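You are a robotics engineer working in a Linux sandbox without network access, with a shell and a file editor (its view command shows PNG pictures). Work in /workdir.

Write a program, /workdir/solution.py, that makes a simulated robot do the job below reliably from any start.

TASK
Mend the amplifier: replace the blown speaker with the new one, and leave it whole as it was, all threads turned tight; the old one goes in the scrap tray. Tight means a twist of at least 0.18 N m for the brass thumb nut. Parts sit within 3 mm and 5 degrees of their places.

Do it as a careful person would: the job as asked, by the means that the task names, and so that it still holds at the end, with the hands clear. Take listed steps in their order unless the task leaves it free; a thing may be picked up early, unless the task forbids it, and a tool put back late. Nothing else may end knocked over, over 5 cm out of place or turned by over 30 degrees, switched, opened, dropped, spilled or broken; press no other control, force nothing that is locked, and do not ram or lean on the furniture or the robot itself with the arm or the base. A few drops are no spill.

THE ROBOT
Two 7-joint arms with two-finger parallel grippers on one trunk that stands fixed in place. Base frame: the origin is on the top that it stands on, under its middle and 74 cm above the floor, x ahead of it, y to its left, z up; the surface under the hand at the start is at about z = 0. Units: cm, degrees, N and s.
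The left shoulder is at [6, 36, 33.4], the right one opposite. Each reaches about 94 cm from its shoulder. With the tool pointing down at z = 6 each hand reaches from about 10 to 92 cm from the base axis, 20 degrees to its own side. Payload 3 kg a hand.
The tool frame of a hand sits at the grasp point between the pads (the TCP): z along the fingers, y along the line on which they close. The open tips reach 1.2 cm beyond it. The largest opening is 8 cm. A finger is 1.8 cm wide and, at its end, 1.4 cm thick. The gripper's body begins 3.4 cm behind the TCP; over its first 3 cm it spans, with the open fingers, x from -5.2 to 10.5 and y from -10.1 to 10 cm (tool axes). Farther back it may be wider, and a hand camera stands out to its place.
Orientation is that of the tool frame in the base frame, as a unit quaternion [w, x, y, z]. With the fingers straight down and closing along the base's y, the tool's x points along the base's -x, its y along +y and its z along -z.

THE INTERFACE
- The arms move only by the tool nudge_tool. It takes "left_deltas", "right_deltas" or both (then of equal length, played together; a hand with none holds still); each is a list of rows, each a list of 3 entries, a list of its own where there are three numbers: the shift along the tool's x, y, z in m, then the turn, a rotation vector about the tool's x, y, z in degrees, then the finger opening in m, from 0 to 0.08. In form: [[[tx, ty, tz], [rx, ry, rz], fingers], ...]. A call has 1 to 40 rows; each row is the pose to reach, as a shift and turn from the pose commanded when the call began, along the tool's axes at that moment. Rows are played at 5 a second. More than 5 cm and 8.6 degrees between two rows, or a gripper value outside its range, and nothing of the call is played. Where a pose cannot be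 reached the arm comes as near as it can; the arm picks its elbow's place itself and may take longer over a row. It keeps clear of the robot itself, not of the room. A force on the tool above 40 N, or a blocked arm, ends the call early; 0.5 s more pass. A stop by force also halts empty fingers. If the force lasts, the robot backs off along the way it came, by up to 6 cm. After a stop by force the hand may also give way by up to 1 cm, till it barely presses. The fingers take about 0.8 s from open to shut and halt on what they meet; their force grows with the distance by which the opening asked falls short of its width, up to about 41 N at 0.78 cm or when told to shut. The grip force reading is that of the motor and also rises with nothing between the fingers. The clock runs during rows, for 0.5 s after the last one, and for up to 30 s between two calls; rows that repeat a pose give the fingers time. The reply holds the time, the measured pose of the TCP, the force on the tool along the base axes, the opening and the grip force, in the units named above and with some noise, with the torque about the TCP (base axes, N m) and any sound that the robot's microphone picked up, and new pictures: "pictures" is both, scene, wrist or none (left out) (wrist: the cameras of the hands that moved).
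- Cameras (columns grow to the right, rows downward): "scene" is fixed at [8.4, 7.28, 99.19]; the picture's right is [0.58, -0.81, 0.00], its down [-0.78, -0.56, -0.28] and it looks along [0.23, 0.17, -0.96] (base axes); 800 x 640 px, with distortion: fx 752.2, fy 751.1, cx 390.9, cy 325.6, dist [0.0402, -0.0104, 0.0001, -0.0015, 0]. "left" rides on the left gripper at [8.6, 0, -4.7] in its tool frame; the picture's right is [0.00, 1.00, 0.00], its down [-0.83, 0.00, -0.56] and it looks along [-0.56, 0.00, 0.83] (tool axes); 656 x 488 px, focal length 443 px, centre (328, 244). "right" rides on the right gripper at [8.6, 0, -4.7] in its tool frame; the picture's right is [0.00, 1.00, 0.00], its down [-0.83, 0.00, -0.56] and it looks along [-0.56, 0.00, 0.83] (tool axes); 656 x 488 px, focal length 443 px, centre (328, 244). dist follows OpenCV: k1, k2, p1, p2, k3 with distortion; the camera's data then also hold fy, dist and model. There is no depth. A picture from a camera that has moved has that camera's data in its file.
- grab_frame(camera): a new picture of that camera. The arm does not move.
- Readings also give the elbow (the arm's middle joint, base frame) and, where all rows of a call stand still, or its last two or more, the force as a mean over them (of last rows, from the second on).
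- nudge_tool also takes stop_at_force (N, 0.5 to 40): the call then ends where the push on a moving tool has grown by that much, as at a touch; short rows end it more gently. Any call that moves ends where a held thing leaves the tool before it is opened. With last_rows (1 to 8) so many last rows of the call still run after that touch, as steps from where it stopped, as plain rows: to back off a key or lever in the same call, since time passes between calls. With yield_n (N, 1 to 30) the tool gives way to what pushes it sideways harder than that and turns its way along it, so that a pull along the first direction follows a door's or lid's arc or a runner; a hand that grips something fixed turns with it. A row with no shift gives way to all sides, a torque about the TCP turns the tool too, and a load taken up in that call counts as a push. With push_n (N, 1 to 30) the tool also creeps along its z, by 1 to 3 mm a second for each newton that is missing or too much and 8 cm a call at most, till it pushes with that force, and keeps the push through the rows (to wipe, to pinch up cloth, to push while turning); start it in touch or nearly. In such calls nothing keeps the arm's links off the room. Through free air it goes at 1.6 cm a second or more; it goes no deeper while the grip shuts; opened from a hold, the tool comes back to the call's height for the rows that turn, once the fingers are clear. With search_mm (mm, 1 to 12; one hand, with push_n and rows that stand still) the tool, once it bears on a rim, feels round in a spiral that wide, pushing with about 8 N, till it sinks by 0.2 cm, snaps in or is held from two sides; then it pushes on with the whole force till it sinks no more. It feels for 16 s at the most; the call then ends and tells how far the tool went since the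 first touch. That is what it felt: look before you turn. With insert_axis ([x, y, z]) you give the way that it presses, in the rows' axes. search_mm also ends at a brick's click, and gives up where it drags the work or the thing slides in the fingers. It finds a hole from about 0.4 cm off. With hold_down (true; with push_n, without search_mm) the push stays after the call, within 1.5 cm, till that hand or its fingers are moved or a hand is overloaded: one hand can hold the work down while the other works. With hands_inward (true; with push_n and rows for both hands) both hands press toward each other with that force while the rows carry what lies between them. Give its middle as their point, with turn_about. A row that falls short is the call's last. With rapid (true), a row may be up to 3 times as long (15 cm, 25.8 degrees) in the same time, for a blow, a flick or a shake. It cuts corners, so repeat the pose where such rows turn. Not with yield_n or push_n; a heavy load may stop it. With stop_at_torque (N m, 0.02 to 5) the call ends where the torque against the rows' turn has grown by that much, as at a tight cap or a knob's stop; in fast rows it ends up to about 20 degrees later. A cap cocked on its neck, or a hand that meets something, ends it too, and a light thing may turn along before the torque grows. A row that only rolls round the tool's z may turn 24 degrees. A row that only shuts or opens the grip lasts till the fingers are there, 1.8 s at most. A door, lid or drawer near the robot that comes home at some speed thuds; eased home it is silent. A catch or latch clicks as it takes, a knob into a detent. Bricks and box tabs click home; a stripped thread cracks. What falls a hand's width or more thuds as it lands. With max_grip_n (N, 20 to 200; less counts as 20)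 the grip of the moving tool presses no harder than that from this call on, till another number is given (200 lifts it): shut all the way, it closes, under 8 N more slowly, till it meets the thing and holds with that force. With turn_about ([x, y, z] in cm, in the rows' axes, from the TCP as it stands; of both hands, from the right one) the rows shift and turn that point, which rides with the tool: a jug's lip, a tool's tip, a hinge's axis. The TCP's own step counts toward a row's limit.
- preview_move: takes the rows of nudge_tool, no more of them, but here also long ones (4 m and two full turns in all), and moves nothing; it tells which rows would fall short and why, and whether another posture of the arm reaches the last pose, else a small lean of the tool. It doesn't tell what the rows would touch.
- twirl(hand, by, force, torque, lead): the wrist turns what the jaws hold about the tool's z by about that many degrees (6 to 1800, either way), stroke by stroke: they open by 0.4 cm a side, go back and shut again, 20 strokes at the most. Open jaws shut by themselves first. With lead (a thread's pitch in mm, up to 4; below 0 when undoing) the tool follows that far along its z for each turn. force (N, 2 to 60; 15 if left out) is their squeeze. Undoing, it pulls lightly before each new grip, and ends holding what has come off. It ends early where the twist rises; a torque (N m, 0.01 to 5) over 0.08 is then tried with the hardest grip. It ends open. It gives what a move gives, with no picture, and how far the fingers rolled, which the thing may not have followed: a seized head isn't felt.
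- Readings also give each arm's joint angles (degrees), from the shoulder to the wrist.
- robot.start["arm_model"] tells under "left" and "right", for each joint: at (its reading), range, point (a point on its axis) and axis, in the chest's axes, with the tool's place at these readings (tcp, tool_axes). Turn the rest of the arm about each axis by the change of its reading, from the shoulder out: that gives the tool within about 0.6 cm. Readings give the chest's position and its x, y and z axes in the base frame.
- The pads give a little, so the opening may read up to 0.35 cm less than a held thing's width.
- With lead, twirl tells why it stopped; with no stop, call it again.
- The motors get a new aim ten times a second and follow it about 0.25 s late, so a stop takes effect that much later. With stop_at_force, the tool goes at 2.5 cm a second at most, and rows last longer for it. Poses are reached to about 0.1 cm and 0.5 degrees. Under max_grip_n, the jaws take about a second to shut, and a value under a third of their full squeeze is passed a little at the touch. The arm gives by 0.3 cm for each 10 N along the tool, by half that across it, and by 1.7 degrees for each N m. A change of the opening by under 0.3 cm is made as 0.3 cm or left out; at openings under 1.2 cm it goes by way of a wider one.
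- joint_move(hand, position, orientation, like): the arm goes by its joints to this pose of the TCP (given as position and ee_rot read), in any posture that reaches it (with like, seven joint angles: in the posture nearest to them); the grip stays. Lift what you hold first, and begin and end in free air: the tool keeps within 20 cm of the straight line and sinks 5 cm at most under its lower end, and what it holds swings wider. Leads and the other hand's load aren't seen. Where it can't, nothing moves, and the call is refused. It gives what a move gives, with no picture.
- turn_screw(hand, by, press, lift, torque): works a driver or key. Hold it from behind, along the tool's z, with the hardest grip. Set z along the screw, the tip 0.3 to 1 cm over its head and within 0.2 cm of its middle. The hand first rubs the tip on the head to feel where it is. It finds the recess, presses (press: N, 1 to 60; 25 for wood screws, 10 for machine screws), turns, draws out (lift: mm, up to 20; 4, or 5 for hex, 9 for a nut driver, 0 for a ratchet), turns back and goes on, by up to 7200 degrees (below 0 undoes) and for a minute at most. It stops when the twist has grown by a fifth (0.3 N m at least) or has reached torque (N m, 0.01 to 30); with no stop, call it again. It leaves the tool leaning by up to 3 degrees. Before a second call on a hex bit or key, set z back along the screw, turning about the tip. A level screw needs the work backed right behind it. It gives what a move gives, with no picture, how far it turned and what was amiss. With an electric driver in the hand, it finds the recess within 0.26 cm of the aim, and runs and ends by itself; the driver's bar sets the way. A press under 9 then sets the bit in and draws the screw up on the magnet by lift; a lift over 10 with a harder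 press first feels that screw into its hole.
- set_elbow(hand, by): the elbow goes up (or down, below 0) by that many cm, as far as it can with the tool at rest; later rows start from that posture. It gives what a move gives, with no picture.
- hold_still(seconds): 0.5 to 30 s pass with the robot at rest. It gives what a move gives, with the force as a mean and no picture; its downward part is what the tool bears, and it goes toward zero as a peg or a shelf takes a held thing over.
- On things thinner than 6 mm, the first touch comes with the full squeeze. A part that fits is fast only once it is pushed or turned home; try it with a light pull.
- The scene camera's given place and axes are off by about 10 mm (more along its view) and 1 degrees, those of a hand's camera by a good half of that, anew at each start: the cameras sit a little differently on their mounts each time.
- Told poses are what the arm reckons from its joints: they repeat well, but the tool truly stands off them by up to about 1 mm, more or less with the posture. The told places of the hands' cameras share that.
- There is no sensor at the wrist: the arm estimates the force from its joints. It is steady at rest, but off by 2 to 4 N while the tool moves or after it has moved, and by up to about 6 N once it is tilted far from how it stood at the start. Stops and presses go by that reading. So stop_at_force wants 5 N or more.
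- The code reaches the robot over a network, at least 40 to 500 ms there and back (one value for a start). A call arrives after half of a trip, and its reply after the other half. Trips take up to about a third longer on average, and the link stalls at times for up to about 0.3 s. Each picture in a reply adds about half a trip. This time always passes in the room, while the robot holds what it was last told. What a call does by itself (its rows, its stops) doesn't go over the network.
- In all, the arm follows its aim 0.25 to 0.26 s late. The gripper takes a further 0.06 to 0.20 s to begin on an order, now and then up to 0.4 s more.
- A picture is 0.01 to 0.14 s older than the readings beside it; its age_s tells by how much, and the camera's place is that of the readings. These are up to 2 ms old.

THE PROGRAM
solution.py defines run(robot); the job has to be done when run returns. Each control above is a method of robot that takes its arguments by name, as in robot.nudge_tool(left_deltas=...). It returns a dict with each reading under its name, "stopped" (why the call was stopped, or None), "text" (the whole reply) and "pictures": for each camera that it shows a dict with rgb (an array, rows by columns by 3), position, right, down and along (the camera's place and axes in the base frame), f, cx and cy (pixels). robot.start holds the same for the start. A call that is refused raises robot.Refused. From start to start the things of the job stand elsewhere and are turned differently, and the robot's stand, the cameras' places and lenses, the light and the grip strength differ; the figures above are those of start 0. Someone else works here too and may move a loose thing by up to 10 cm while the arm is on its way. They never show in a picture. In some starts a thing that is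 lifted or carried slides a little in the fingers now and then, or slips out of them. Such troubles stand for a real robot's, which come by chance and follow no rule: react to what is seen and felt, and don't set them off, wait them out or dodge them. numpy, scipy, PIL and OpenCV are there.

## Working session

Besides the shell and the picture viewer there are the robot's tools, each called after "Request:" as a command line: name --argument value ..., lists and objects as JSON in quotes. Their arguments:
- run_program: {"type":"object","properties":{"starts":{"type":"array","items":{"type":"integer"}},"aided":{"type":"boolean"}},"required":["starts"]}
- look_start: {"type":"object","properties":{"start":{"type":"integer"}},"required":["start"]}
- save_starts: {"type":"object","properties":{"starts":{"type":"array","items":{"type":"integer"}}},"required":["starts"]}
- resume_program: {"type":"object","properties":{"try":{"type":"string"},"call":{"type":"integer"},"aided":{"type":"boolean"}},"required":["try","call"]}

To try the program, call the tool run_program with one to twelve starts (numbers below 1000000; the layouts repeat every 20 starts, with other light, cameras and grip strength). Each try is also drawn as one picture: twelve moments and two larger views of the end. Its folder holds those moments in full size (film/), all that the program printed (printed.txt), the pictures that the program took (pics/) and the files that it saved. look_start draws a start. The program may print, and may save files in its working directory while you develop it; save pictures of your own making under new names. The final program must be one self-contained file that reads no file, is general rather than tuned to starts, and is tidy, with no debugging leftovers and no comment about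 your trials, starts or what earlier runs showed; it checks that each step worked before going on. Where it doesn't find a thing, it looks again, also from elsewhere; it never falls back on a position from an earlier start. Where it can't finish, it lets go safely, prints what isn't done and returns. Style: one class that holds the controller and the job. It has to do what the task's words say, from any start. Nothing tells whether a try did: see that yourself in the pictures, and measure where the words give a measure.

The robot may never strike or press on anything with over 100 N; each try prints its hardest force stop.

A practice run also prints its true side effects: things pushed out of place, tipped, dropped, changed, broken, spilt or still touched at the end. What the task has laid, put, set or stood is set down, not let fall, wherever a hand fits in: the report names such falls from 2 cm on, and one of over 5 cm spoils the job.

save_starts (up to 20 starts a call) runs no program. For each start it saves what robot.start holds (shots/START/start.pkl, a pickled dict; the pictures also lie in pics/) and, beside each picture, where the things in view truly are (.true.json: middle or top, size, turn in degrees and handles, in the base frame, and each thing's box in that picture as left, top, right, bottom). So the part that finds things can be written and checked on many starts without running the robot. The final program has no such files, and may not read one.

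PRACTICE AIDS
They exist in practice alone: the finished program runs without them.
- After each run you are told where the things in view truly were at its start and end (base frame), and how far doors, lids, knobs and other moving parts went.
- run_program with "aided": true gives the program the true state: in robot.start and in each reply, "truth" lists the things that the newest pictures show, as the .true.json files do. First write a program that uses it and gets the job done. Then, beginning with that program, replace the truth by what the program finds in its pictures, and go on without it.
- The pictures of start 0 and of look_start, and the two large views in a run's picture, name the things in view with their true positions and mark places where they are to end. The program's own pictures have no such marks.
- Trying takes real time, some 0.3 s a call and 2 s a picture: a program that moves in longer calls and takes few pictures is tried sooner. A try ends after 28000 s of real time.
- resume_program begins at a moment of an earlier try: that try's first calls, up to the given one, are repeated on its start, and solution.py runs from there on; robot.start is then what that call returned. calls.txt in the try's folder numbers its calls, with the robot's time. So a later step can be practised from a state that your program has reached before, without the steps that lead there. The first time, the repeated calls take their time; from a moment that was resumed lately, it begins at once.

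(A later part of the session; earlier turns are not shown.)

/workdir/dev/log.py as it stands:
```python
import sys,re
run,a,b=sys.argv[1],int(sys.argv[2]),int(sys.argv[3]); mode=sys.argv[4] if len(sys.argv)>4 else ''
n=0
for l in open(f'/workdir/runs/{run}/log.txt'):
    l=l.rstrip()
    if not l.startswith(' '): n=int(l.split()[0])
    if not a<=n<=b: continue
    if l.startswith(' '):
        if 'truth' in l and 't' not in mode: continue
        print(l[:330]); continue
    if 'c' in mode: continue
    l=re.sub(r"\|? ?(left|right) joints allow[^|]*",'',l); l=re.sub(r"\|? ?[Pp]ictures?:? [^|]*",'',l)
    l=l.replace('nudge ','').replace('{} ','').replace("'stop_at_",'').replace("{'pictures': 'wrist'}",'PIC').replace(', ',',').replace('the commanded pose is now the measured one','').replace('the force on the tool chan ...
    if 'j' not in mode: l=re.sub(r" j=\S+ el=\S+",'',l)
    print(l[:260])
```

```bash
cd /workdir && python dev/log.py 017_start39 66 112 t | sed -E 's/ M=\S+//; s/stops so far[^|]*//; s/\(.(new spe|clamp b|blown s|practic)., \[[^]]*\], [^)]*\),? ?//g' | cut -c1-200
```

```text
66 t=157.8 l n=1 p=[29.78,12.27,10.08] F=[-1.5,-1.3,-1.5] gap=2.35 g=33.1
67 t=161.5 l n=14 p=[29.93,12.24,10.09] F=[0.4,1.0,-1.6] gap=3.65 g=0.0
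68 t=162.3 l n=1 p=[29.93,12.24,10.09] F=[0.5,1.5,-1.3] gap=3.65 g=0.0
69 t=165.9 l n=14 p=[29.78,12.23,10.16] F=[-7.6,1.0,3.8] gap=2.35 g=33.9
70 t=166.8 l n=2 p=[29.78,12.24,10.17] F=[-0.3,-1.5,-11.1] gap=2.35 g=33.5
71 t=167.6 l n=1 p=[29.78,12.24,10.16] F=[-3.6,0.8,-0.4] gap=2.35 g=33.3
72 t=171.6 l n=14 p=[29.99,12.23,10.16] F=[1.3,0.0,-0.4] gap=3.55 g=0.1
73 t=172.4 l n=1 p=[29.98,12.25,10.16] F=[1.5,0.2,-0.5] gap=3.55 g=0.1
74 t=176.2 l n=14 p=[29.79,12.15,10.24] F=[-4.5,-1.2,-0.5] gap=2.35 g=41.5
75 t=177.2 l n=2 p=[29.83,12.13,10.45] F=[-4.1,-0.3,-1.8] gap=2.35 g=41.7
76 t=179.3 l n=8 {force': 14} p=[29.95,12.15,13.38] F=[1.2,1.6,-0.8] gap=2.35 g=41.5
77 t=183.7 l n=19 p=[22.83,-4.88,11.96] F=[0.7,1.6,-0.3] gap=2.35 g=41.6
78 t=184.8 l n=3 p=[22.88,-4.96,6.2] F=[1.4,0.3,0.0] gap=1.35 g=0.1 stopped in row 3 (left hand): the held thing left the tool; 
   # TROUBLE LookupError('the thumb nut slipped out of the fingers')
   # STEP take_off_nut 78
79 t=185.8 l n=2 p=[22.89,-4.99,11.7] F=[1.0,1.1,-0.4] gap=3.55 g=0.0
80 t=186.7 l n=2 p=[22.88,-4.94,11.73] F=[0.0,0.7,0.6] gap=3.55 g=0.0
81 t=187.7 l n=2 p=[22.88,-4.94,8.37] F=[1.2,0.0,0.0] gap=3.55 g=0.1
82 t=188.5 l n=1 PIC p=[22.9,-4.91,8.39] F=[1.3,0.0,0.3] gap=3.55 g=0.0
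   # truth [('brass t', [30.0, 25.9, 8.6], -90.0, 0), ('brass t', [22.9, -5.1, 1.5], 22.0, 0), ]
   # spot thumb nut True [22.92 -5.1   0.95][  0.1   0.1 -90.3] ['1.00/64']
83 t=189.5 l n=2 p=[22.89,-5.1,4.86] F=[0.5,0.7,-0.2] gap=3.55 g=0.0
84 t=191.5 l n=7 {force': 8} p=[22.89,-5.11,2.58] F=[0.6,0.8,0.0] gap=3.55 g=0.0
85 t=192.5 l n=1 p=[22.92,-5.1,2.51] F=[0.7,0.9,-0.3] gap=2.45 g=37.6
86 t=194.5 l n=7 {force': 14} p=[22.92,-5.08,5.32] F=[1.6,1.6,0.0] gap=2.45 g=37.8
87 t=195.8 l n=3 p=[22.92,-5.11,12.0] F=[0.7,0.6,0.0] gap=1.55 g=0.1 stopped in row 3 (left hand): the held thing left the tool; 
   # TROUBLE LookupError('the thumb nut slipped out of the fingers')
   # STEP take_off_nut 87
88 t=196.7 l n=2 p=[22.9,-5.1,11.73] F=[1.1,0.4,0.0] gap=3.55 g=0.1
89 t=197.7 l n=2 p=[22.97,-5.13,8.38] F=[1.0,-0.1,-0.2] gap=3.55 g=0.0
90 t=198.5 l n=1 PIC p=[22.97,-5.11,8.39] F=[0.9,-0.2,-0.3] gap=3.55 g=0.2
   # truth [('brass t', [30.0, 25.9, 8.6], -90.0, 0), ('brass t', [23.0, -5.0, 1.5], 6.0, 0), ]
   # spot thumb nut True [22.96 -5.02  0.94][  0.1   0.2 -90.3] ['1.00/64']
91 t=199.5 l n=2 p=[22.89,-5.04,4.9] F=[0.4,0.3,0.5] gap=3.55 g=0.0
92 t=201.6 l n=7 {force': 8} p=[22.95,-5.05,2.47] F=[1.7,-0.2,-0.6] gap=3.55 g=0.0
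93 t=202.5 l n=1 p=[22.94,-5.04,2.48] F=[1.7,-0.2,-0.6] gap=2.35 g=33.6
94 t=204.5 l n=7 {force': 14} p=[22.96,-5.02,5.24] F=[0.5,0.5,-0.5] gap=2.35 g=33.7
95 t=205.7 l n=3 p=[22.96,-5.02,12.05] F=[0.0,0.8,-1.5] gap=2.35 g=34.1
96 t=206.8 l n=3 p=[22.88,-4.99,11.96] F=[0.8,0.1,-0.6] gap=2.35 g=33.7
97 t=207.9 l n=3 p=[22.79,-5.06,6.21] F=[0.7,1.7,1.1] gap=1.55 g=0.1 stopped in row 3 (left hand): the held thing left the tool; 
   # TROUBLE LookupError('the thumb nut slipped out of the fingers')
   # STEP take_off_nut 97
98 t=208.9 l n=2 p=[22.81,-5.12,11.79] F=[1.6,0.8,-0.2] gap=3.55 g=0.1
99 t=210.0 l n=3 p=[22.71,-5.02,11.7] F=[1.2,0.6,-1.4] gap=3.55 g=0.1
100 t=211.0 l n=2 p=[22.82,-4.92,8.39] F=[0.5,0.4,-0.9] gap=3.55 g=0.1
101 t=211.8 l n=1 PIC p=[22.83,-4.91,8.41] F=[0.6,0.4,-1.0] gap=3.55 g=0.1
   # truth [('brass t', [30.0, 25.9, 8.6], -90.0, 0), ('brass t', [22.8, -4.9, 1.5], 21.0, 0), ]
   # spot thumb nut True [22.75 -4.93  0.93][  0.1   0.  -70.3] ['1.00/64']
102 t=212.8 l n=2 p=[22.77,-4.99,4.9] F=[0.6,0.8,-0.8] gap=3.55 g=0.0
103 t=214.8 l n=7 {force': 8} p=[22.78,-4.99,2.46] F=[0.9,1.3,0.7] gap=3.55 g=0.1
104 t=215.8 l n=1 p=[22.79,-4.98,2.46] F=[0.7,1.7,1.2] gap=2.5 g=39.5
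105 t=217.8 l n=7 {force': 14} p=[22.79,-4.93,5.21] F=[0.9,1.5,-1.8] gap=2.5 g=39.5
106 t=218.9 l n=3 p=[22.77,-4.93,12.09] F=[0.8,0.6,-1.5] gap=2.5 g=39.9
107 t=220.2 l n=3 p=[22.92,-4.95,11.95] F=[0.8,1.1,-0.4] gap=1.55 g=0.0 heard: thud | stopped in row 3 (left hand): the held thing left the tool; 
   # TROUBLE LookupError('the thumb nut slipped out of the fingers')
   # STEP take_off_nut 107
108 t=221.2 l n=2 p=[22.94,-4.94,11.74] F=[0.5,0.6,-0.2] gap=3.55 g=0.1
109 t=222.1 l n=2 p=[22.77,-4.9,8.42] F=[0.4,1.3,-0.3] gap=3.55 g=0.3
110 t=222.9 l n=1 PIC p=[22.8,-4.85,8.34] F=[0.3,0.3,-0.3] gap=3.55 g=0.1
   # truth [('brass t', [30.0, 25.9, 8.6], -90.0, 0), ('brass t', [22.8, -4.9, 1.5], 17.0, 0), ]
   # spot thumb nut True [22.81 -4.9   0.92][  0.2   0.1 -50.5] ['1.00/64']
111 t=224.0 l n=2 p=[22.83,-4.93,4.91] F=[1.4,0.7,-0.3] gap=3.55 g=0.0
112 t=225.9 l n=7 {force': 8} p=[22.82,-4.93,2.53] F=[0.4,0.2,0.1] gap=3.55 g=0.1
```

```bash
cd /workdir && L(){ python dev/log.py 017_start$1 $2 $3 $4 | sed -E 's/ M=\S+//; s/stops so far[^|]*//; s/ g=\S+//' | cut -c1-190; echo; }; L 32 208 213; L 33 198 200;  L 33 277 283; L 36 270 276; L 27 245 256; grep -n "passed its limit" runs/017_start3[0249]/log.txt | sed -E 's/ M=\[[^]]*\]//; s/ el=.*//' | cut -c10-220
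```

```text
208 t=419.3 l n=1 p=[39.01,43.87,5.29] F=[-1.6,-3.4,0.5] gap=5.4
209 t=421.3 l n=7 {force': 14} p=[38.92,43.82,8.1] F=[-1.7,-1.1,-4.8] gap=5.4
210 t=422.6 l n=3 p=[38.92,43.86,14.92] F=[1.3,-2.3,-5.5] gap=5.4
211 t=424.5 l n=31 p=[37.02,38.31,15.02] F=[-1.2,-1.2,1.0] gap=1.84 heard: thud | stopped in row 7 (left hand): the held thing left the tool; 
   # TROUBLE LookupError('the new speaker slipped out of the fingers')
   # STEP fit_new 211
212 t=427.0 l n=9 p=[41.6,38.37,26.2] F=[-1.6,0.4,0.0] gap=0.0
213 t=427.8 l n=1 PIC p=[41.59,38.35,26.17] F=[-1.4,0.4,0.1] gap=0.0
   # spot new speaker True [37.53 39.76  0.91][  -0.2    0.1 -153.7] ['0.97/154']

198 t=407.5 l n=7 {force': 14} p=[26.02,40.37,8.16] F=[-2.1,0.2,-3.3] gap=5.35
199 t=408.7 l n=3 p=[26.03,40.38,14.94] F=[-1.6,0.3,-3.4] gap=5.35
200 t=410.7 l n=5 p=[39.96,41.04,14.84] F=[-2.0,1.4,-0.6] gap=0.78 heard: thud | stopped in row 5 (left hand): the held thing left the tool; 
   # TROUBLE LookupError('the new speaker slipped out of the fingers')
   # STEP fit_new 200

277 t=571.0 r n=1 p=[25.84,-3.94,2.38] F=[-0.3,0.4,0.3] gap=2.5
278 t=573.1 r n=7 {force': 14} p=[25.86,-3.98,5.15] F=[0.4,-1.4,-0.1] gap=2.5
279 t=574.4 r n=3 p=[25.92,-3.91,12.0] F=[-1.5,-0.4,-1.0] gap=1.45 stopped in row 3 (right hand): the held thing left the tool; 
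   # TROUBLE LookupError('the thumb nut slipped out of the fingers')
   # STEP fit_nut 279
280 t=575.7 r n=1 p=[25.92,-3.91,11.69] F=[-0.5,-0.7,-0.1] gap=3.55
281 t=576.8 r n=2 p=[25.91,-3.89,8.35] F=[0.7,-1.6,0.3] gap=3.55
282 t=577.7 r n=1 PIC p=[25.91,-3.89,8.32] F=[0.7,-1.7,0.5] gap=3.55
   # spot thumb nut True [26.05 -2.98  0.93][ 0.1 -0.1 -0.1] ['1.00/64']
283 t=578.8 r n=2 p=[26.1,-2.95,4.89] F=[-0.7,-0.4,0.2] gap=3.55

270 t=573.0 r n=7 {force': 8} p=[26.18,-5.0,2.48] F=[-1.7,-0.1,3.1] gap=3.56
271 t=574.3 r n=1 p=[26.18,-4.97,2.49] F=[-1.2,0.1,2.4] gap=2.34
272 t=576.5 r n=7 {force': 14} p=[26.17,-4.97,5.24] F=[-1.8,0.1,-0.9] gap=1.55 stopped in row 7 (right hand): the held thing left the tool; 
   # TROUBLE LookupError('the thumb nut slipped out of the fingers')
   # STEP fit_nut 272
273 t=577.8 r n=3 p=[26.21,-4.97,11.76] F=[-1.9,0.8,0.5] gap=3.56
274 t=578.7 r n=1 p=[26.2,-4.97,11.73] F=[-2.3,0.3,0.1] gap=3.56
275 t=579.9 r n=2 p=[26.14,-5.05,8.36] F=[0.1,-0.8,2.9] gap=3.56
276 t=580.8 r n=1 PIC p=[26.13,-5.06,8.34] F=[0.0,-1.1,2.8] gap=3.56
   # spot thumb nut True [26.24 -4.99  0.97][ 0.  -0.2 -0.1] ['1.00/64']

245 t=469.5 r n=1 PIC p=[23.91,-8.13,8.36] F=[0.1,-0.9,-2.0] gap=3.65
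   # spot thumb nut True [23.95 -8.18  0.93][-0.1  0.  30. ] ['1.00/64']
246 t=470.9 r n=2 p=[23.99,-8.16,4.85] F=[-0.2,-1.1,-3.2] gap=3.65
247 t=472.9 r n=7 {force': 8} p=[23.89,-8.25,2.31] F=[1.5,-2.0,-1.6] gap=3.65
248 t=474.0 r n=1 p=[23.88,-8.25,2.31] F=[1.8,-2.3,-2.3] gap=1.54
249 t=475.2 r n=1 p=[23.88,-8.25,2.3] F=[1.6,-2.4,-2.3] gap=3.65
250 t=476.5 r n=3 p=[23.79,-8.23,8.3] F=[-0.3,-2.5,-2.7] gap=3.65
   # TROUBLE LookupError('the fingers missed the thumb nut')
   # STEP fit_nut 250
251 t=477.5 r n=2 p=[23.79,-8.22,11.65] F=[2.0,-1.4,-2.1] gap=3.65
252 t=479.5 r n=7 p=[23.98,-8.13,11.61] F=[1.0,-0.6,-1.8] gap=3.65
253 t=480.5 r n=2 p=[23.94,-8.26,8.33] F=[2.1,-1.7,-0.6] gap=3.65
254 t=481.3 r n=1 PIC p=[23.95,-8.23,8.33] F=[1.9,-1.4,-0.8] gap=3.65
   # spot thumb nut False [23.95 -8.18  0.83][ 0.  0. 30.] ['0.00/64', '0.00/64']
255 t=482.3 r n=2 p=[23.98,-8.24,11.63] F=[1.2,-1.1,-3.6] gap=3.65
256 t=484.3 r n=6 p=[26.15,-4.34,26.15] F=[0.5,-2.7,-2.6] gap=3.65

start30/log.txt:196:145 t=328.3 r nudge n=5 {'stop_at_force': 7} p=[20.04, -1.84, 2.42] F=[0.3, 0.9, -0.8] gap=2.1 g=42.2 j=[-62, -25, 144, 152, 67, 16, -72]
start30/log.txt:197:146 t=329.5 r nudge n=1 {'stop_at_force': 7} p=[20.02, -1.86, 2.4] F=[0.2, -0.5, -1.2] gap=2.1 g=42.2 j=[-62, -25, 144, 152, 68, 16, -72]
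start32/log.txt:351:241 t=481.2 l nudge n=4 {'stop_at_force': 11} p=[30.01, 18.8, 6.6] F=[-1.0, -1.0, -3.9] gap=5.38 g=38.4 j=[-66, -7, 115, 170, 46, 10, -156]
start32/log.txt:352:242 t=482.3 l nudge n=1 {'stop_at_force': 11} p=[30.04, 18.78, 6.55] F=[-1.9, -1.3, 0.3] gap=5.38 g=37.6 j=[-70, -7, 119, 170, 49, 9, -159]
start32/log.txt:353:243 t=483.2 l nudge n=1 {} p=[30.06, 18.76, 6.59] F=[-1.9, -0.2, -1.2] gap=6.48 g=0.1 j=[-69, -7, 118, 170, 48, 10, -158]
start34/log.txt:317:220 t=511.3 l nudge n=5 {'stop_at_force': 11} p=[30.1, 18.83, 6.66] F=[0.2, 0.0, -3.5] gap=5.35 g=31.5 j=[-71, -5, 117, 172, 35, 7, -128]
start34/log.txt:318:221 t=512.6 l nudge n=2 {'stop_at_force': 11} p=[30.06, 18.83, 6.67] F=[2.9, -0.2, -3.2] gap=5.35 g=30.8 j=[-71, -5, 117, 172, 34, 7, -128]
start39/log.txt:293:210 t=384.0 l nudge n=1 {} p=[34.34, 38.04, 4.03] F=[1.9, 1.1, -1.0] gap=2.1 g=42.1 j=[-83, -52, 109, 165, 96, 49, -64]
```

```bash
cd /workdir && L(){ python dev/log.py 017_start$1 $2 $3 $4 | sed -E 's/ M=\S+//; s/stops so far[^|]*//; s/ g=\S+//; s/ F=\S+//' | cut -c1-230; echo; }; grep -n -i "joint_move" runs/017_start34/calls.txt | cut -c1-300; grep -i -m3 "refus" -r runs/017_start34/*.txt | cut -c1-400; grep -n "STEP fit_new" runs/017_start34/log.txt; L 34 186 194 j; L 32 211 240 j | grep -v "#" | cut -c1-150; grep -h "passed its limit" runs/017_start30/log.txt | sed -E 's/.*el=//' | cut -c1-400
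```

```text
204:204 472.8 s joint_move
248:   # STEP fit_new 184
186 t=426.8 r n=7 p=[40.11,-23.07,38.07] gap=6.47 j=[-21,-43,34,143,23,76,-1] el=[-8,-26,61]
187 t=431.2 l n=17 p=[35.7,16.46,44.56] gap=8.0 j=[-4,-16,33,115,4,113,-8] el=[4,31,66]
188 t=432.4 l n=1 PIC p=[35.65,16.5,44.55] gap=8.0 j=[-4,-16,33,115,4,113,-8] el=[4,31,66]
   # spot cabinet True [30.37 18.44  1.15][ 0.  -0.2 -0.2] ['0.91/216']
   # mount [ 0.    0.    0.2   0.01  0.02 -0.  ] [30.36 18.45  0.92][ 0.   0.  -0.3] [0.14]
189 t=435.0 l n=7 p=[36.2,16.02,25.43] gap=8.0 j=[-2,-6,36,134,2,85,-2] el=[10,31,66]
190 t=436.2 l n=1 PIC p=[36.19,16.03,25.48] gap=8.0 j=[-2,-6,35,134,2,85,-2] el=[10,31,65]
   # spot cabinet True [30.27 18.45  1.  ][ 0.1 -0.2 -0.2] ['0.86/216']
   # mount [-0.01 -0.01  0.26  0.24 -0.18  0.01] [30.1  18.42  0.93][ 0.   0.  -0.2] [0.11, 0.23]
191 t=440.0 l n=13 p=[31.68,17.99,26.09] gap=8.0 j=[-8,-41,34,160,40,69,45] el=[-9,29,62]
192 t=441.2 l n=1 PIC p=[31.69,17.99,26.08] gap=8.0 j=[-8,-41,34,160,40,69,45] el=[-9,29,62]
   # spot cabinet True [30.33 18.8   1.01][ 0.1  0.4 -0.1] ['0.90/214']
   # mount [ 0.25 -0.29  0.24  0.23 -0.2  -0.14] [30.   18.77  0.94][ 0.   0.  -0.1] [0.12, 0.28, 0.22]
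193 t=444.4 l n=10 p=[30.82,19.5,29.01] gap=8.0 j=[4,-36,28,153,14,77,-14] el=[-7,33,63]
194 t=445.5 l n=1 PIC p=[30.82,19.52,29.0] gap=8.0 j=[4,-36,28,153,14,77,-14] el=[-7,33,63]
   # spot cabinet True [29.99 18.74  0.95][-0.1  0.6 -0.1] ['0.85/216']
   # mount [ 0.21 -0.29  0.14  0.21 -0.18 -0.06] [30.   18.74  1.03][ 0.   0.  -0.1] [0.1, 0.31, 0.23, 0.37]

211 t=424.5 l n=31 p=[37.02,38.31,15.02] gap=1.84 j=[-65,-51,76,166,67,55,-17] el=[3,11,55]| heard: thud | stopped in row 7 (left hand): the held thin
212 t=427.0 l n=9 p=[41.6,38.37,26.2] gap=0.0 j=[-87,-36,78,133,23,92,-29] el=[13,18,60]
213 t=427.8 l n=1 PIC p=[41.59,38.35,26.17] gap=0.0 j=[-87,-36,78,133,23,92,-29] el=[13,18,60]
214 t=434.5 l n=11 p=[37.47,39.79,11.2] gap=7.39 j=[-106,-38,90,156,72,77,12] el=[19,20,58]
215 t=435.3 l n=1 PIC p=[37.48,39.79,11.31] gap=7.39 j=[-105,-38,90,156,72,77,12] el=[19,20,58]
216 t=436.6 l n=2 p=[37.63,39.66,7.75] gap=7.39 j=[-114,-38,101,155,77,74,8] el=[22,20,57]
217 t=438.6 l n=7 {force': 8} p=[37.57,39.77,5.29] gap=7.39 j=[-120,-40,108,154,81,73,5] el=[24,20,56]
218 t=440.3 l n=1 p=[37.57,39.7,5.25] gap=5.34 j=[-120,-40,108,154,81,73,5] el=[24,20,56]
219 t=442.6 l n=8 {force': 14} p=[37.6,39.68,8.05] gap=5.34 j=[-113,-38,100,155,77,74,8] el=[22,20,57]
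220 t=443.8 l n=3 p=[37.59,39.67,14.93] gap=5.34 j=[-96,-39,79,157,68,81,15] el=[16,18,59]
221 t=444.7 l n=1 p=[40.09,39.94,14.91] gap=5.34 j=[-101,-37,83,153,67,79,17] el=[17,20,59]
222 t=445.9 l n=3 p=[39.87,39.84,8.17] gap=5.34 j=[-116,-37,103,152,76,73,10] el=[22,21,57]
223 t=446.7 l n=1 PIC p=[39.86,39.83,8.2] gap=5.34 j=[-116,-37,103,152,76,74,10] el=[22,21,57]
224 t=448.3 l n=2 p=[40.04,39.95,6.27] gap=5.34 j=[-121,-39,108,150,79,73,8] el=[24,21,56]
225 t=450.0 l n=5 {force': 7} p=[40.05,39.95,5.26] gap=5.34 j=[-123,-41,111,150,80,73,7] el=[25,21,56]| stopped in row 5 (left hand): the force on the
226 t=451.1 l n=2 {force': 7} p=[40.03,39.93,5.26] gap=5.34 j=[-123,-41,111,150,80,73,7] el=[25,21,56]| stopped in row 2 (left hand): the force on the
227 t=452.1 l n=1 p=[40.04,39.93,5.27] gap=6.54 j=[-123,-41,111,150,80,73,7] el=[25,21,56]
228 t=453.8 l n=5 p=[39.96,39.91,11.25] gap=6.54 j=[-109,-35,94,153,71,74,14] el=[20,21,59]
229 t=454.6 l n=1 PIC p=[39.98,39.93,11.24] gap=6.54 j=[-109,-35,94,153,71,74,14] el=[20,21,59]
230 t=457.6 l n=10 p=[40.09,39.96,11.35] gap=7.45 j=[-82,-47,91,160,73,50,-9] el=[11,12,55]
231 t=458.5 l n=1 PIC p=[40.09,39.95,11.35] gap=7.45 j=[-82,-47,91,160,73,50,-9] el=[11,12,55]
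232 t=459.8 l n=2 p=[40.0,39.92,7.68] gap=7.45 j=[-90,-46,102,158,80,46,-12] el=[14,12,54]
233 t=461.6 l n=6 {force': 8} p=[40.03,39.92,5.35] gap=7.45 j=[-94,-47,108,157,85,44,-15] el=[16,12,53]
234 t=463.3 l n=1 p=[40.01,39.9,5.36] gap=5.38 j=[-94,-47,108,157,85,44,-15] el=[16,12,53]
235 t=465.4 l n=7 {force': 14} p=[40.04,39.86,8.16] gap=5.38 j=[-88,-46,100,159,79,46,-12] el=[13,12,54]
236 t=466.6 l n=3 p=[40.05,39.86,14.91] gap=5.38 j=[-75,-49,81,161,66,55,-4] el=[8,12,55]
237 t=472.5 l n=26 p=[29.99,18.88,15.65] gap=5.38 j=[-11,-38,60,171,51,44,-159] el=[-8,26,61]
238 t=473.4 l n=1 PIC p=[30.02,18.88,15.67] gap=5.38 j=[-11,-38,60,171,51,44,-159] el=[-8,26,61]
239 t=478.1 l n=18 {force': 10} p=[30.01,18.75,8.82] gap=5.38 j=[-28,-13,79,171,49,18,-158] el=[5,26,64]
240 t=479.5 l n=3 p=[30.03,18.85,7.92] gap=5.38 j=[-37,-9,85,171,46,14,-156] el=[8,27,65]

[1, -16, 59] right joints allow a turn about the tool's z of: [190.0, -150.0] | stops so far: 1, the hardest at 40 N | stopped in row 5 (right hand): the force on the tool passed its limit at 40 N (the readings are from after the stop); the commanded pose is now the measured one
[1, -16, 59] right joints allow a turn about the tool's z of: [190.0, -150.0] | stops so far: 2, the hardest at 40 N | stopped in row 1 (right hand): the force on the tool passed its limit at 40 N (the readings are from after the stop); the commanded pose is now the measured one
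```

```bash
cd /workdir && python dev/log.py 017_start34 200 204 j | grep -v "#" | sed -E 's/ M=\S+//; s/ g=\S+//; s/ F=\S+//' | cut -c1-150; python dev/log.py 017_start34 0 600 c | grep -B1 -A3 "cab False" | cut -c1-130; cat > solution.py <<'E'
import numpy as np
from scipy.spatial.transform import Rotation as R
def run(robot):
    r=robot.start; p=np.array(r['left_position']); print(p, r['left_joint angles'])
    az=np.degrees(np.arctan2(p[1]-36,p[0]-6)); s=50
    x,y,z,w=(R.from_euler('z',az,degrees=True)*R.from_euler('y',180,degrees=True)).as_quat()
    for s in (50,0,50):
        try:
            r=robot.joint_move(hand='left',position=p.tolist(),orientation=[w,x,y,z],like=[float(a) for a in (-az-.95*s,-20-.85*s,.75*s,r['left_joint angles'][3],.7*s,80,-.6*s)]); print(s,r['left_joint angles'],r['left_elbow'])
        except robot.Refused as e: print(s,e)
E
```

```text
200 t=458.4 l n=1 PIC p=[36.83,16.2,25.26] gap=8.0 j=[42,-26,-10,158,-6,48,-172] el=[2,42,65]
201 t=462.1 l n=11 p=[42.91,47.43,26.38] gap=8.0 j=[-2,-31,-17,164,-24,31,-149] el=[-4,38,64]
202 t=463.3 l n=1 PIC p=[42.91,47.39,26.38] gap=8.0 j=[-2,-31,-17,164,-24,31,-149] el=[-4,38,65]
203 t=468.8 l n=4 p=[42.87,47.3,38.0] gap=8.0 j=[1,-42,-15,153,-19,53,-152] el=[-9,38,62]
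204 t=472.8 l joint n=0 {'hand': 'left','position': [42.87,47.3,38.0],'orientation': [np.float64(6.055776651684328e-17),np.float64(-0.1480266013721243
   # grip new speaker [-0.09 -0.    4.38][   0.5    0.2 -140.4] ['0.67/85', '0.67/85', '0.45/86', '0.41/78']
   # cab False [30.01 18.78  1.01][-0.1 -0.  -0. ] ['0.42/43']
   # spot cabinet True [29.98 18.74  0.93][-0.1 -0.  -0.1] ['0.89/122']
   # grip new speaker [-0.11  0.    4.36][   0.8    0.1 -140.4] ['0.68/85', '0.68/85', '0.45/89', '0.38/78']
   # cab False [29.99 18.76  1.03][-0.1 -0.  -0.1] ['0.42/42']
   # cab False [29.98 18.75  1.  ][-0.   0.1 -0.2] ['0.34/50']
   # spot cabinet True [29.98 18.72  0.91][-0.1 -0.1 -0.1] ['0.93/216']
   # spot new speaker True [29.93 18.64  2.17][ 0.  -0.1 -0.5] ['0.97/153']
   # misfit new speaker [0.09 0.06 0.44 0.1 ]
```

Request:
resume_program --try "017_start34" --call 203 --aided true

```text
start 34: the program ran to its end; ended at 481 s after 3 calls; force stops 0; side effects: none; picture: runs/018_start34/film.png
truly, at the start (base frame, cm): new speaker middle [39.9, 45.9, 3.4], turned 48.0 degrees; clamp bar middle [30.0, 19.0, 7.6], turned -90.0 degrees; brass thumb nut middle [30.0, 25.8, 8.6], turned -90.0 degrees; brass thumb nut middle [30.0, 12.2, 8.6], turned -90.0 degrees; blown speaker middle [30.4, 19.0, 4.6], turned -90.0 degrees; scrap tray top [37.0, -3.2, 1.3], turned -90.0 degrees; speaker change leaflet middle [59.3, 20.0, 13.3], turned -89.0 degrees; scrap tray middle [37.0, -3.2, 2.0], turned -90.0 degrees; practice amplifier cabinet middle [32.7, 19.0, 4.9], turned -90.0 degrees; amplifier work board middle [32.0, 19.0, 0.5], turned -90.0 degrees; blue pedal lead middle [31.4, 65.3, 0.4]; blue patch plug middle [20.5, 63.2, 0.7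], turned -90.0 degrees; red pedal lead middle [31.4, 73.7, 0.4]; blue patch plug middle [20.5, 67.4, 0.7], turned -90.0 degrees; drum pad set power switch middle [80.6, -22.0, 9.0], turned to -0.0 degrees (shut 0.0, open 36.0); red patch plug middle [20.5, 71.6, 0.7], turned -90.0 degrees
truly, at the end (base frame, cm): new speaker middle [39.9, 45.9, 3.4], turned 48.0 degrees; clamp bar middle [20.1, -1.9, 1.4], turned -90.0 degrees; brass thumb nut middle [24.0, -9.0, 1.5], turned -82.0 degrees; brass thumb nut middle [26.0, -5.0, 1.5], turned -112.0 degrees; blown speaker middle [37.7, -3.4, 3.8], turned -90.0 degrees; scrap tray top [37.0, -3.2, 1.3], turned -90.0 degrees; yellow pedal lead middle [31.4, -27.3, 0.4]; green pedal lead middle [31.4, -35.7, 0.4]; yellow patch plug middle [20.5, -25.2, 0.7], turned -90.0 degrees; scrap tray middle [37.0, -3.2, 2.0], turned -90.0 degrees; yellow patch plug middle [20.5, -29.4, 0.7], turned -90.0 degrees; blue pedal lead middle [31.4, 65.3, 0.4]; speaker change leaflet middle [59.3, 20.0, 13.3], turned -89.0 degrees
truly, parts that move: drum pad set power switch turns from 0 (shut) to 36 (open) degrees: -0 at the start, -0 to -0 on the way, -0 at the end
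[42.88 47.34 38.03] [1.4, -42.0, -15.4, 153.0, -19.5, 53.0, -151.9]
50 [-78.4, -50.2, 48.2, 139.2, 35.3, 81.2, -31.6] [7.9, 14.4, 57.92]
0 [-24.2, -30.8, 6.1, 141.7, 3.5, 69.0, -3.1] [-2.0, 31.49, 64.7]
50 [-78.5, -50.2, 48.2, 139.2, 35.4, 81.4, -31.9] [7.91, 14.4, 57.88]
```

View /workdir/runs/017_start32/film.png

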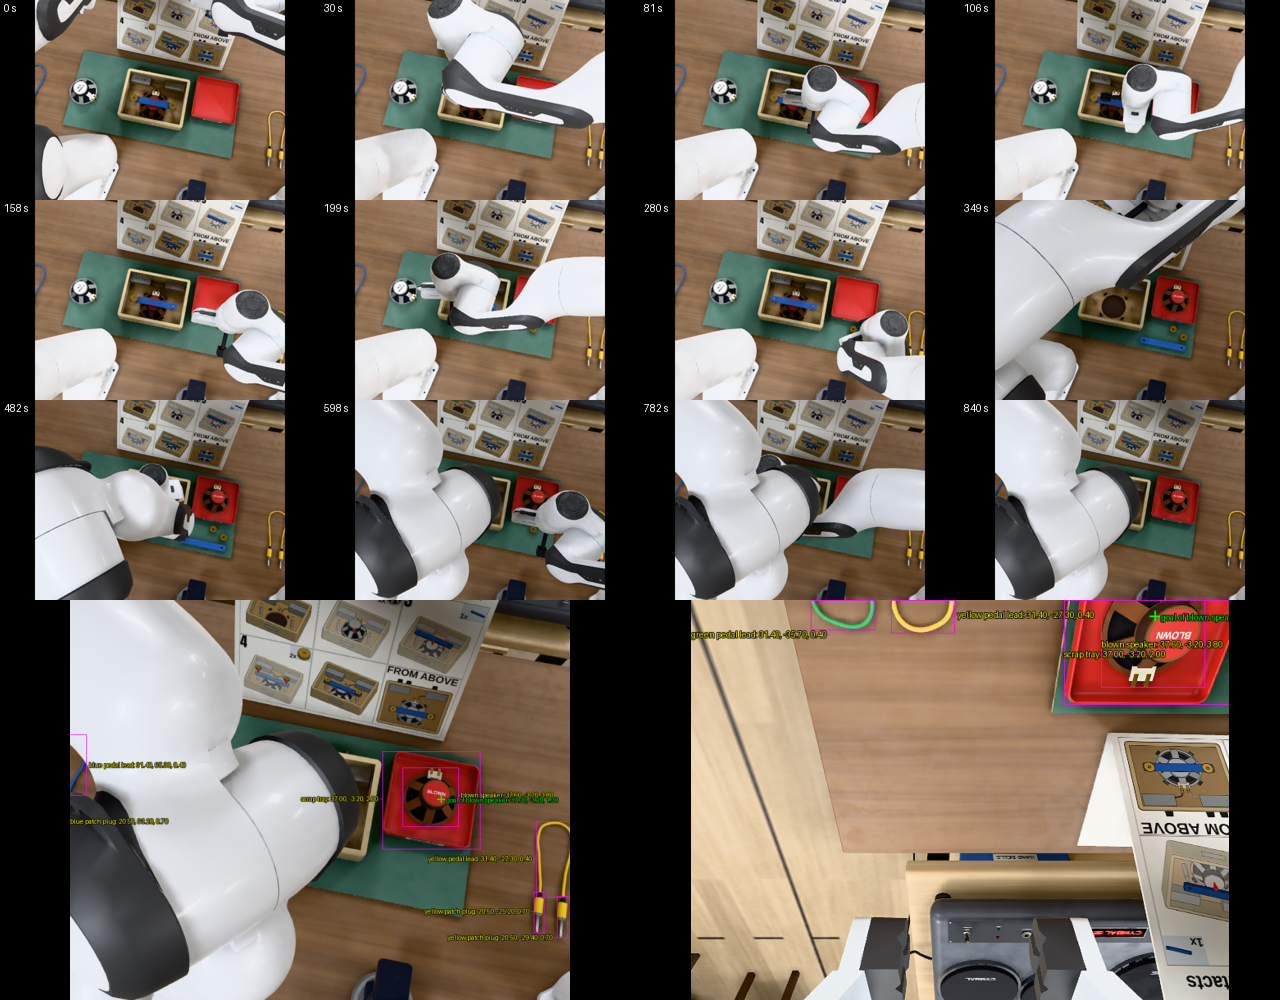

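```bash
cd /workdir && grep -n "STEP tighten" runs/017_start34/log.txt; python dev/log.py 017_start34 330 445 | sed -E 's/stops so far[^|]*//; s/ F=\S+//; s/ t=\S+ r//; s/M=\[[^,]*,[^,]*,/Mz=[/; s/p=\[[^,]*,[^,]*,/z=[/' | awk '/ n=2 /{split($0,a," "); printf "%s/%s ", substr(a[4],5,length(a[4])-5), substr(a[5],5); next} {print ""; printf "%s ", substr($0,1,110)}' | grep -v "spot\|cab\|misfit" | cut -c1-330 | head -50
```

```text
425:   # STEP tighten_nut 299
533:   # STEP tighten_nut 397
609:   # STEP tighten_nut 465
0.12/2.45 -0.15/2.45 0.1/2.45 0.03/2.45 0.11/2.45 0.03/2.45 0.0/2.45 0.09/2.45 -0.08/2.45 -0.01/2.45 0.03/2.45 0.05/2.42 -0.07/2.35 0.0/2.35 
   # twist 0.0 2.35 
344 n=6 z=[9.44] Mz=[0.0] gap=3.55 g=0.0  
345 n=1 z=[9.42] Mz=[-0.03] gap=3.55 g=0.1  
346 n=11 {torque': 0.3} z=[9.41] Mz=[0.02] gap=2.35 g=27.6  -0.07/2.35 0.03/2.35 -0.03/2.35 0.16/2.35 0.0/2.35 -0.04/2.35 0.06/2.35 -0.04/2.35 0.15/2.35 -0.04/2.35 -0.04/2.35 0.18/2.35 0.07/2.35 0.11/2.35 -0.07/2.35 0.15/2.35 
   # twist 0.0 2.35 
363 n=13 z=[9.43] Mz=[-0.07] gap=3.55 g=0.1  
364 n=1 z=[9.51] Mz=[0.25] gap=3.55 g=0.0  
365 n=11 {torque': 0.3} z=[9.47] Mz=[0.03] gap=2.38 g=28.4 | stopped in row 6 (right hand): the torque grew by 0.38/2.42 0.43/2.48 0.39/2.5 0.12/2.52 0.2/2.52 0.21/2.52 -0.02/2.5 0.16/2.48 -0.07/2.42 -0.18/2.38 0.36/2.35 0.33/2.4 0.16/2.45 
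379 n=1 z=[9.43] Mz=[-0.04] gap=3.65 g=0.1  
   # twist 0.2 3.65 
380 n=8 z=[9.49] Mz=[0.21] gap=3.65 g=0.0  
381 n=1 z=[9.5] Mz=[0.01] gap=3.65 g=0.1  
382 n=11 {torque': 0.3} z=[9.47] Mz=[-0.04] gap=2.45 g=28.0 | stopped in row 3 (right hand): the torque grew b 0.3/2.48 0.33/2.5 0.27/2.52 0.2/2.52 0.28/2.52 0.15/2.5 0.05/2.48 0.28/2.42 0.07/2.38 0.59/2.38 0.45/2.4 0.4/2.45 
395 n=1 z=[9.43] Mz=[0.04] gap=3.65 g=0.0  
   # twist 0.36000000000000004 3.65 
396 n=1 z=[9.44] Mz=[0.03] gap=3.65 g=0.0  
397 n=3 z=[13.42] Mz=[0.01] gap=3.65 g=0.1  
   # STEP tighten_nut 397 
398 n=10 z=[14.56] Mz=[0.26] gap=3.65 g=0.0  
399 n=1 PIC z=[14.54] Mz=[0.25] gap=3.65 g=0.1  
400 n=12 {force': 8} z=[9.92] Mz=[0.2] gap=3.65 g=0.0  
401 n=8 z=[9.92] Mz=[0.14] gap=3.65 g=0.1  
402 n=1 z=[9.93] Mz=[0.18] gap=3.65 g=0.1  
403 n=11 {torque': 0.3} z=[9.81] Mz=[0.08] gap=2.5 g=29.8  
404 n=11 z=[9.89] Mz=[0.01] gap=3.6 g=0.1  
405 n=1 z=[9.85] Mz=[0.08] gap=3.6 g=0.0  
406 n=11 {torque': 0.3} z=[9.72] Mz=[-0.13] gap=2.35 g=26.5  
407 n=11 z=[9.79] Mz=[-0.01] gap=3.55 g=0.1  
408 n=1 z=[9.79] Mz=[-0.02] gap=3.55 g=0.0  
409 n=11 {torque': 0.3} z=[9.69] Mz=[0.09] gap=2.52 g=31.5  
410 n=11 z=[9.69] Mz=[-0.1] gap=3.62 g=0.0  
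411 n=1 z=[9.7] Mz=[0.01] gap=3.62 g=0.0  
412 n=11 {torque': 0.3} z=[9.73] Mz=[0.11] gap=2.35 g=26.0  
413 n=11 z=[9.73] Mz=[0.19] gap=3.55 g=0.0  
414 n=1 z=[9.69] Mz=[-0.04] gap=3.55 g=0.1  
415 n=11 {torque': 0.3} z=[9.6] Mz=[-0.14] gap=2.52 g=30.5  
416 n=11 z=[9.56] Mz=[-0.01] gap=3.6 g=0.1  
417 n=1 z=[9.67] Mz=[-0.05] gap=3.6 g=0.0  
418 n=11 {torque': 0.3} z=[9.55] Mz=[-0.07] gap=2.35 g=26.1  
419 n=11 z=[9.6] Mz=[0.06] gap=3.55 g=0.0  
420 n=1 z=[9.61] Mz=[0.11] gap=3.55 g=0.0  
421 n=11 {torque': 0.3} z=[9.5] Mz=[-0.12] gap=2.52 g=30.9  0.04/2.52 0.17/2.52 0.2/2.52 0.06/2.52 0.05/2.52 0.04/2.52 0.08/2.52 0.07/2.52 -0.07/2.52 -0.02/2.52 -0.12/2.52 0.11/2.52 0.02/2.52 0.06/2.52 0.01/2.52 -0.06/2.52 
   # twist 0.0 2.52 
438 n=13 z=[9.59] Mz=[-0.18] gap=3.62 g=0.1  
439 n=1 z=[9.45] Mz=[0.08] gap=3.62 g=0.0  
440 n=11 {torque': 0.3} z=[9.37] Mz=[0.14] gap=2.52 g=30.9  0.06/2.52 0.04/2.5 -0.05/2.5 0.14/2.5 0.2/2.5 
```

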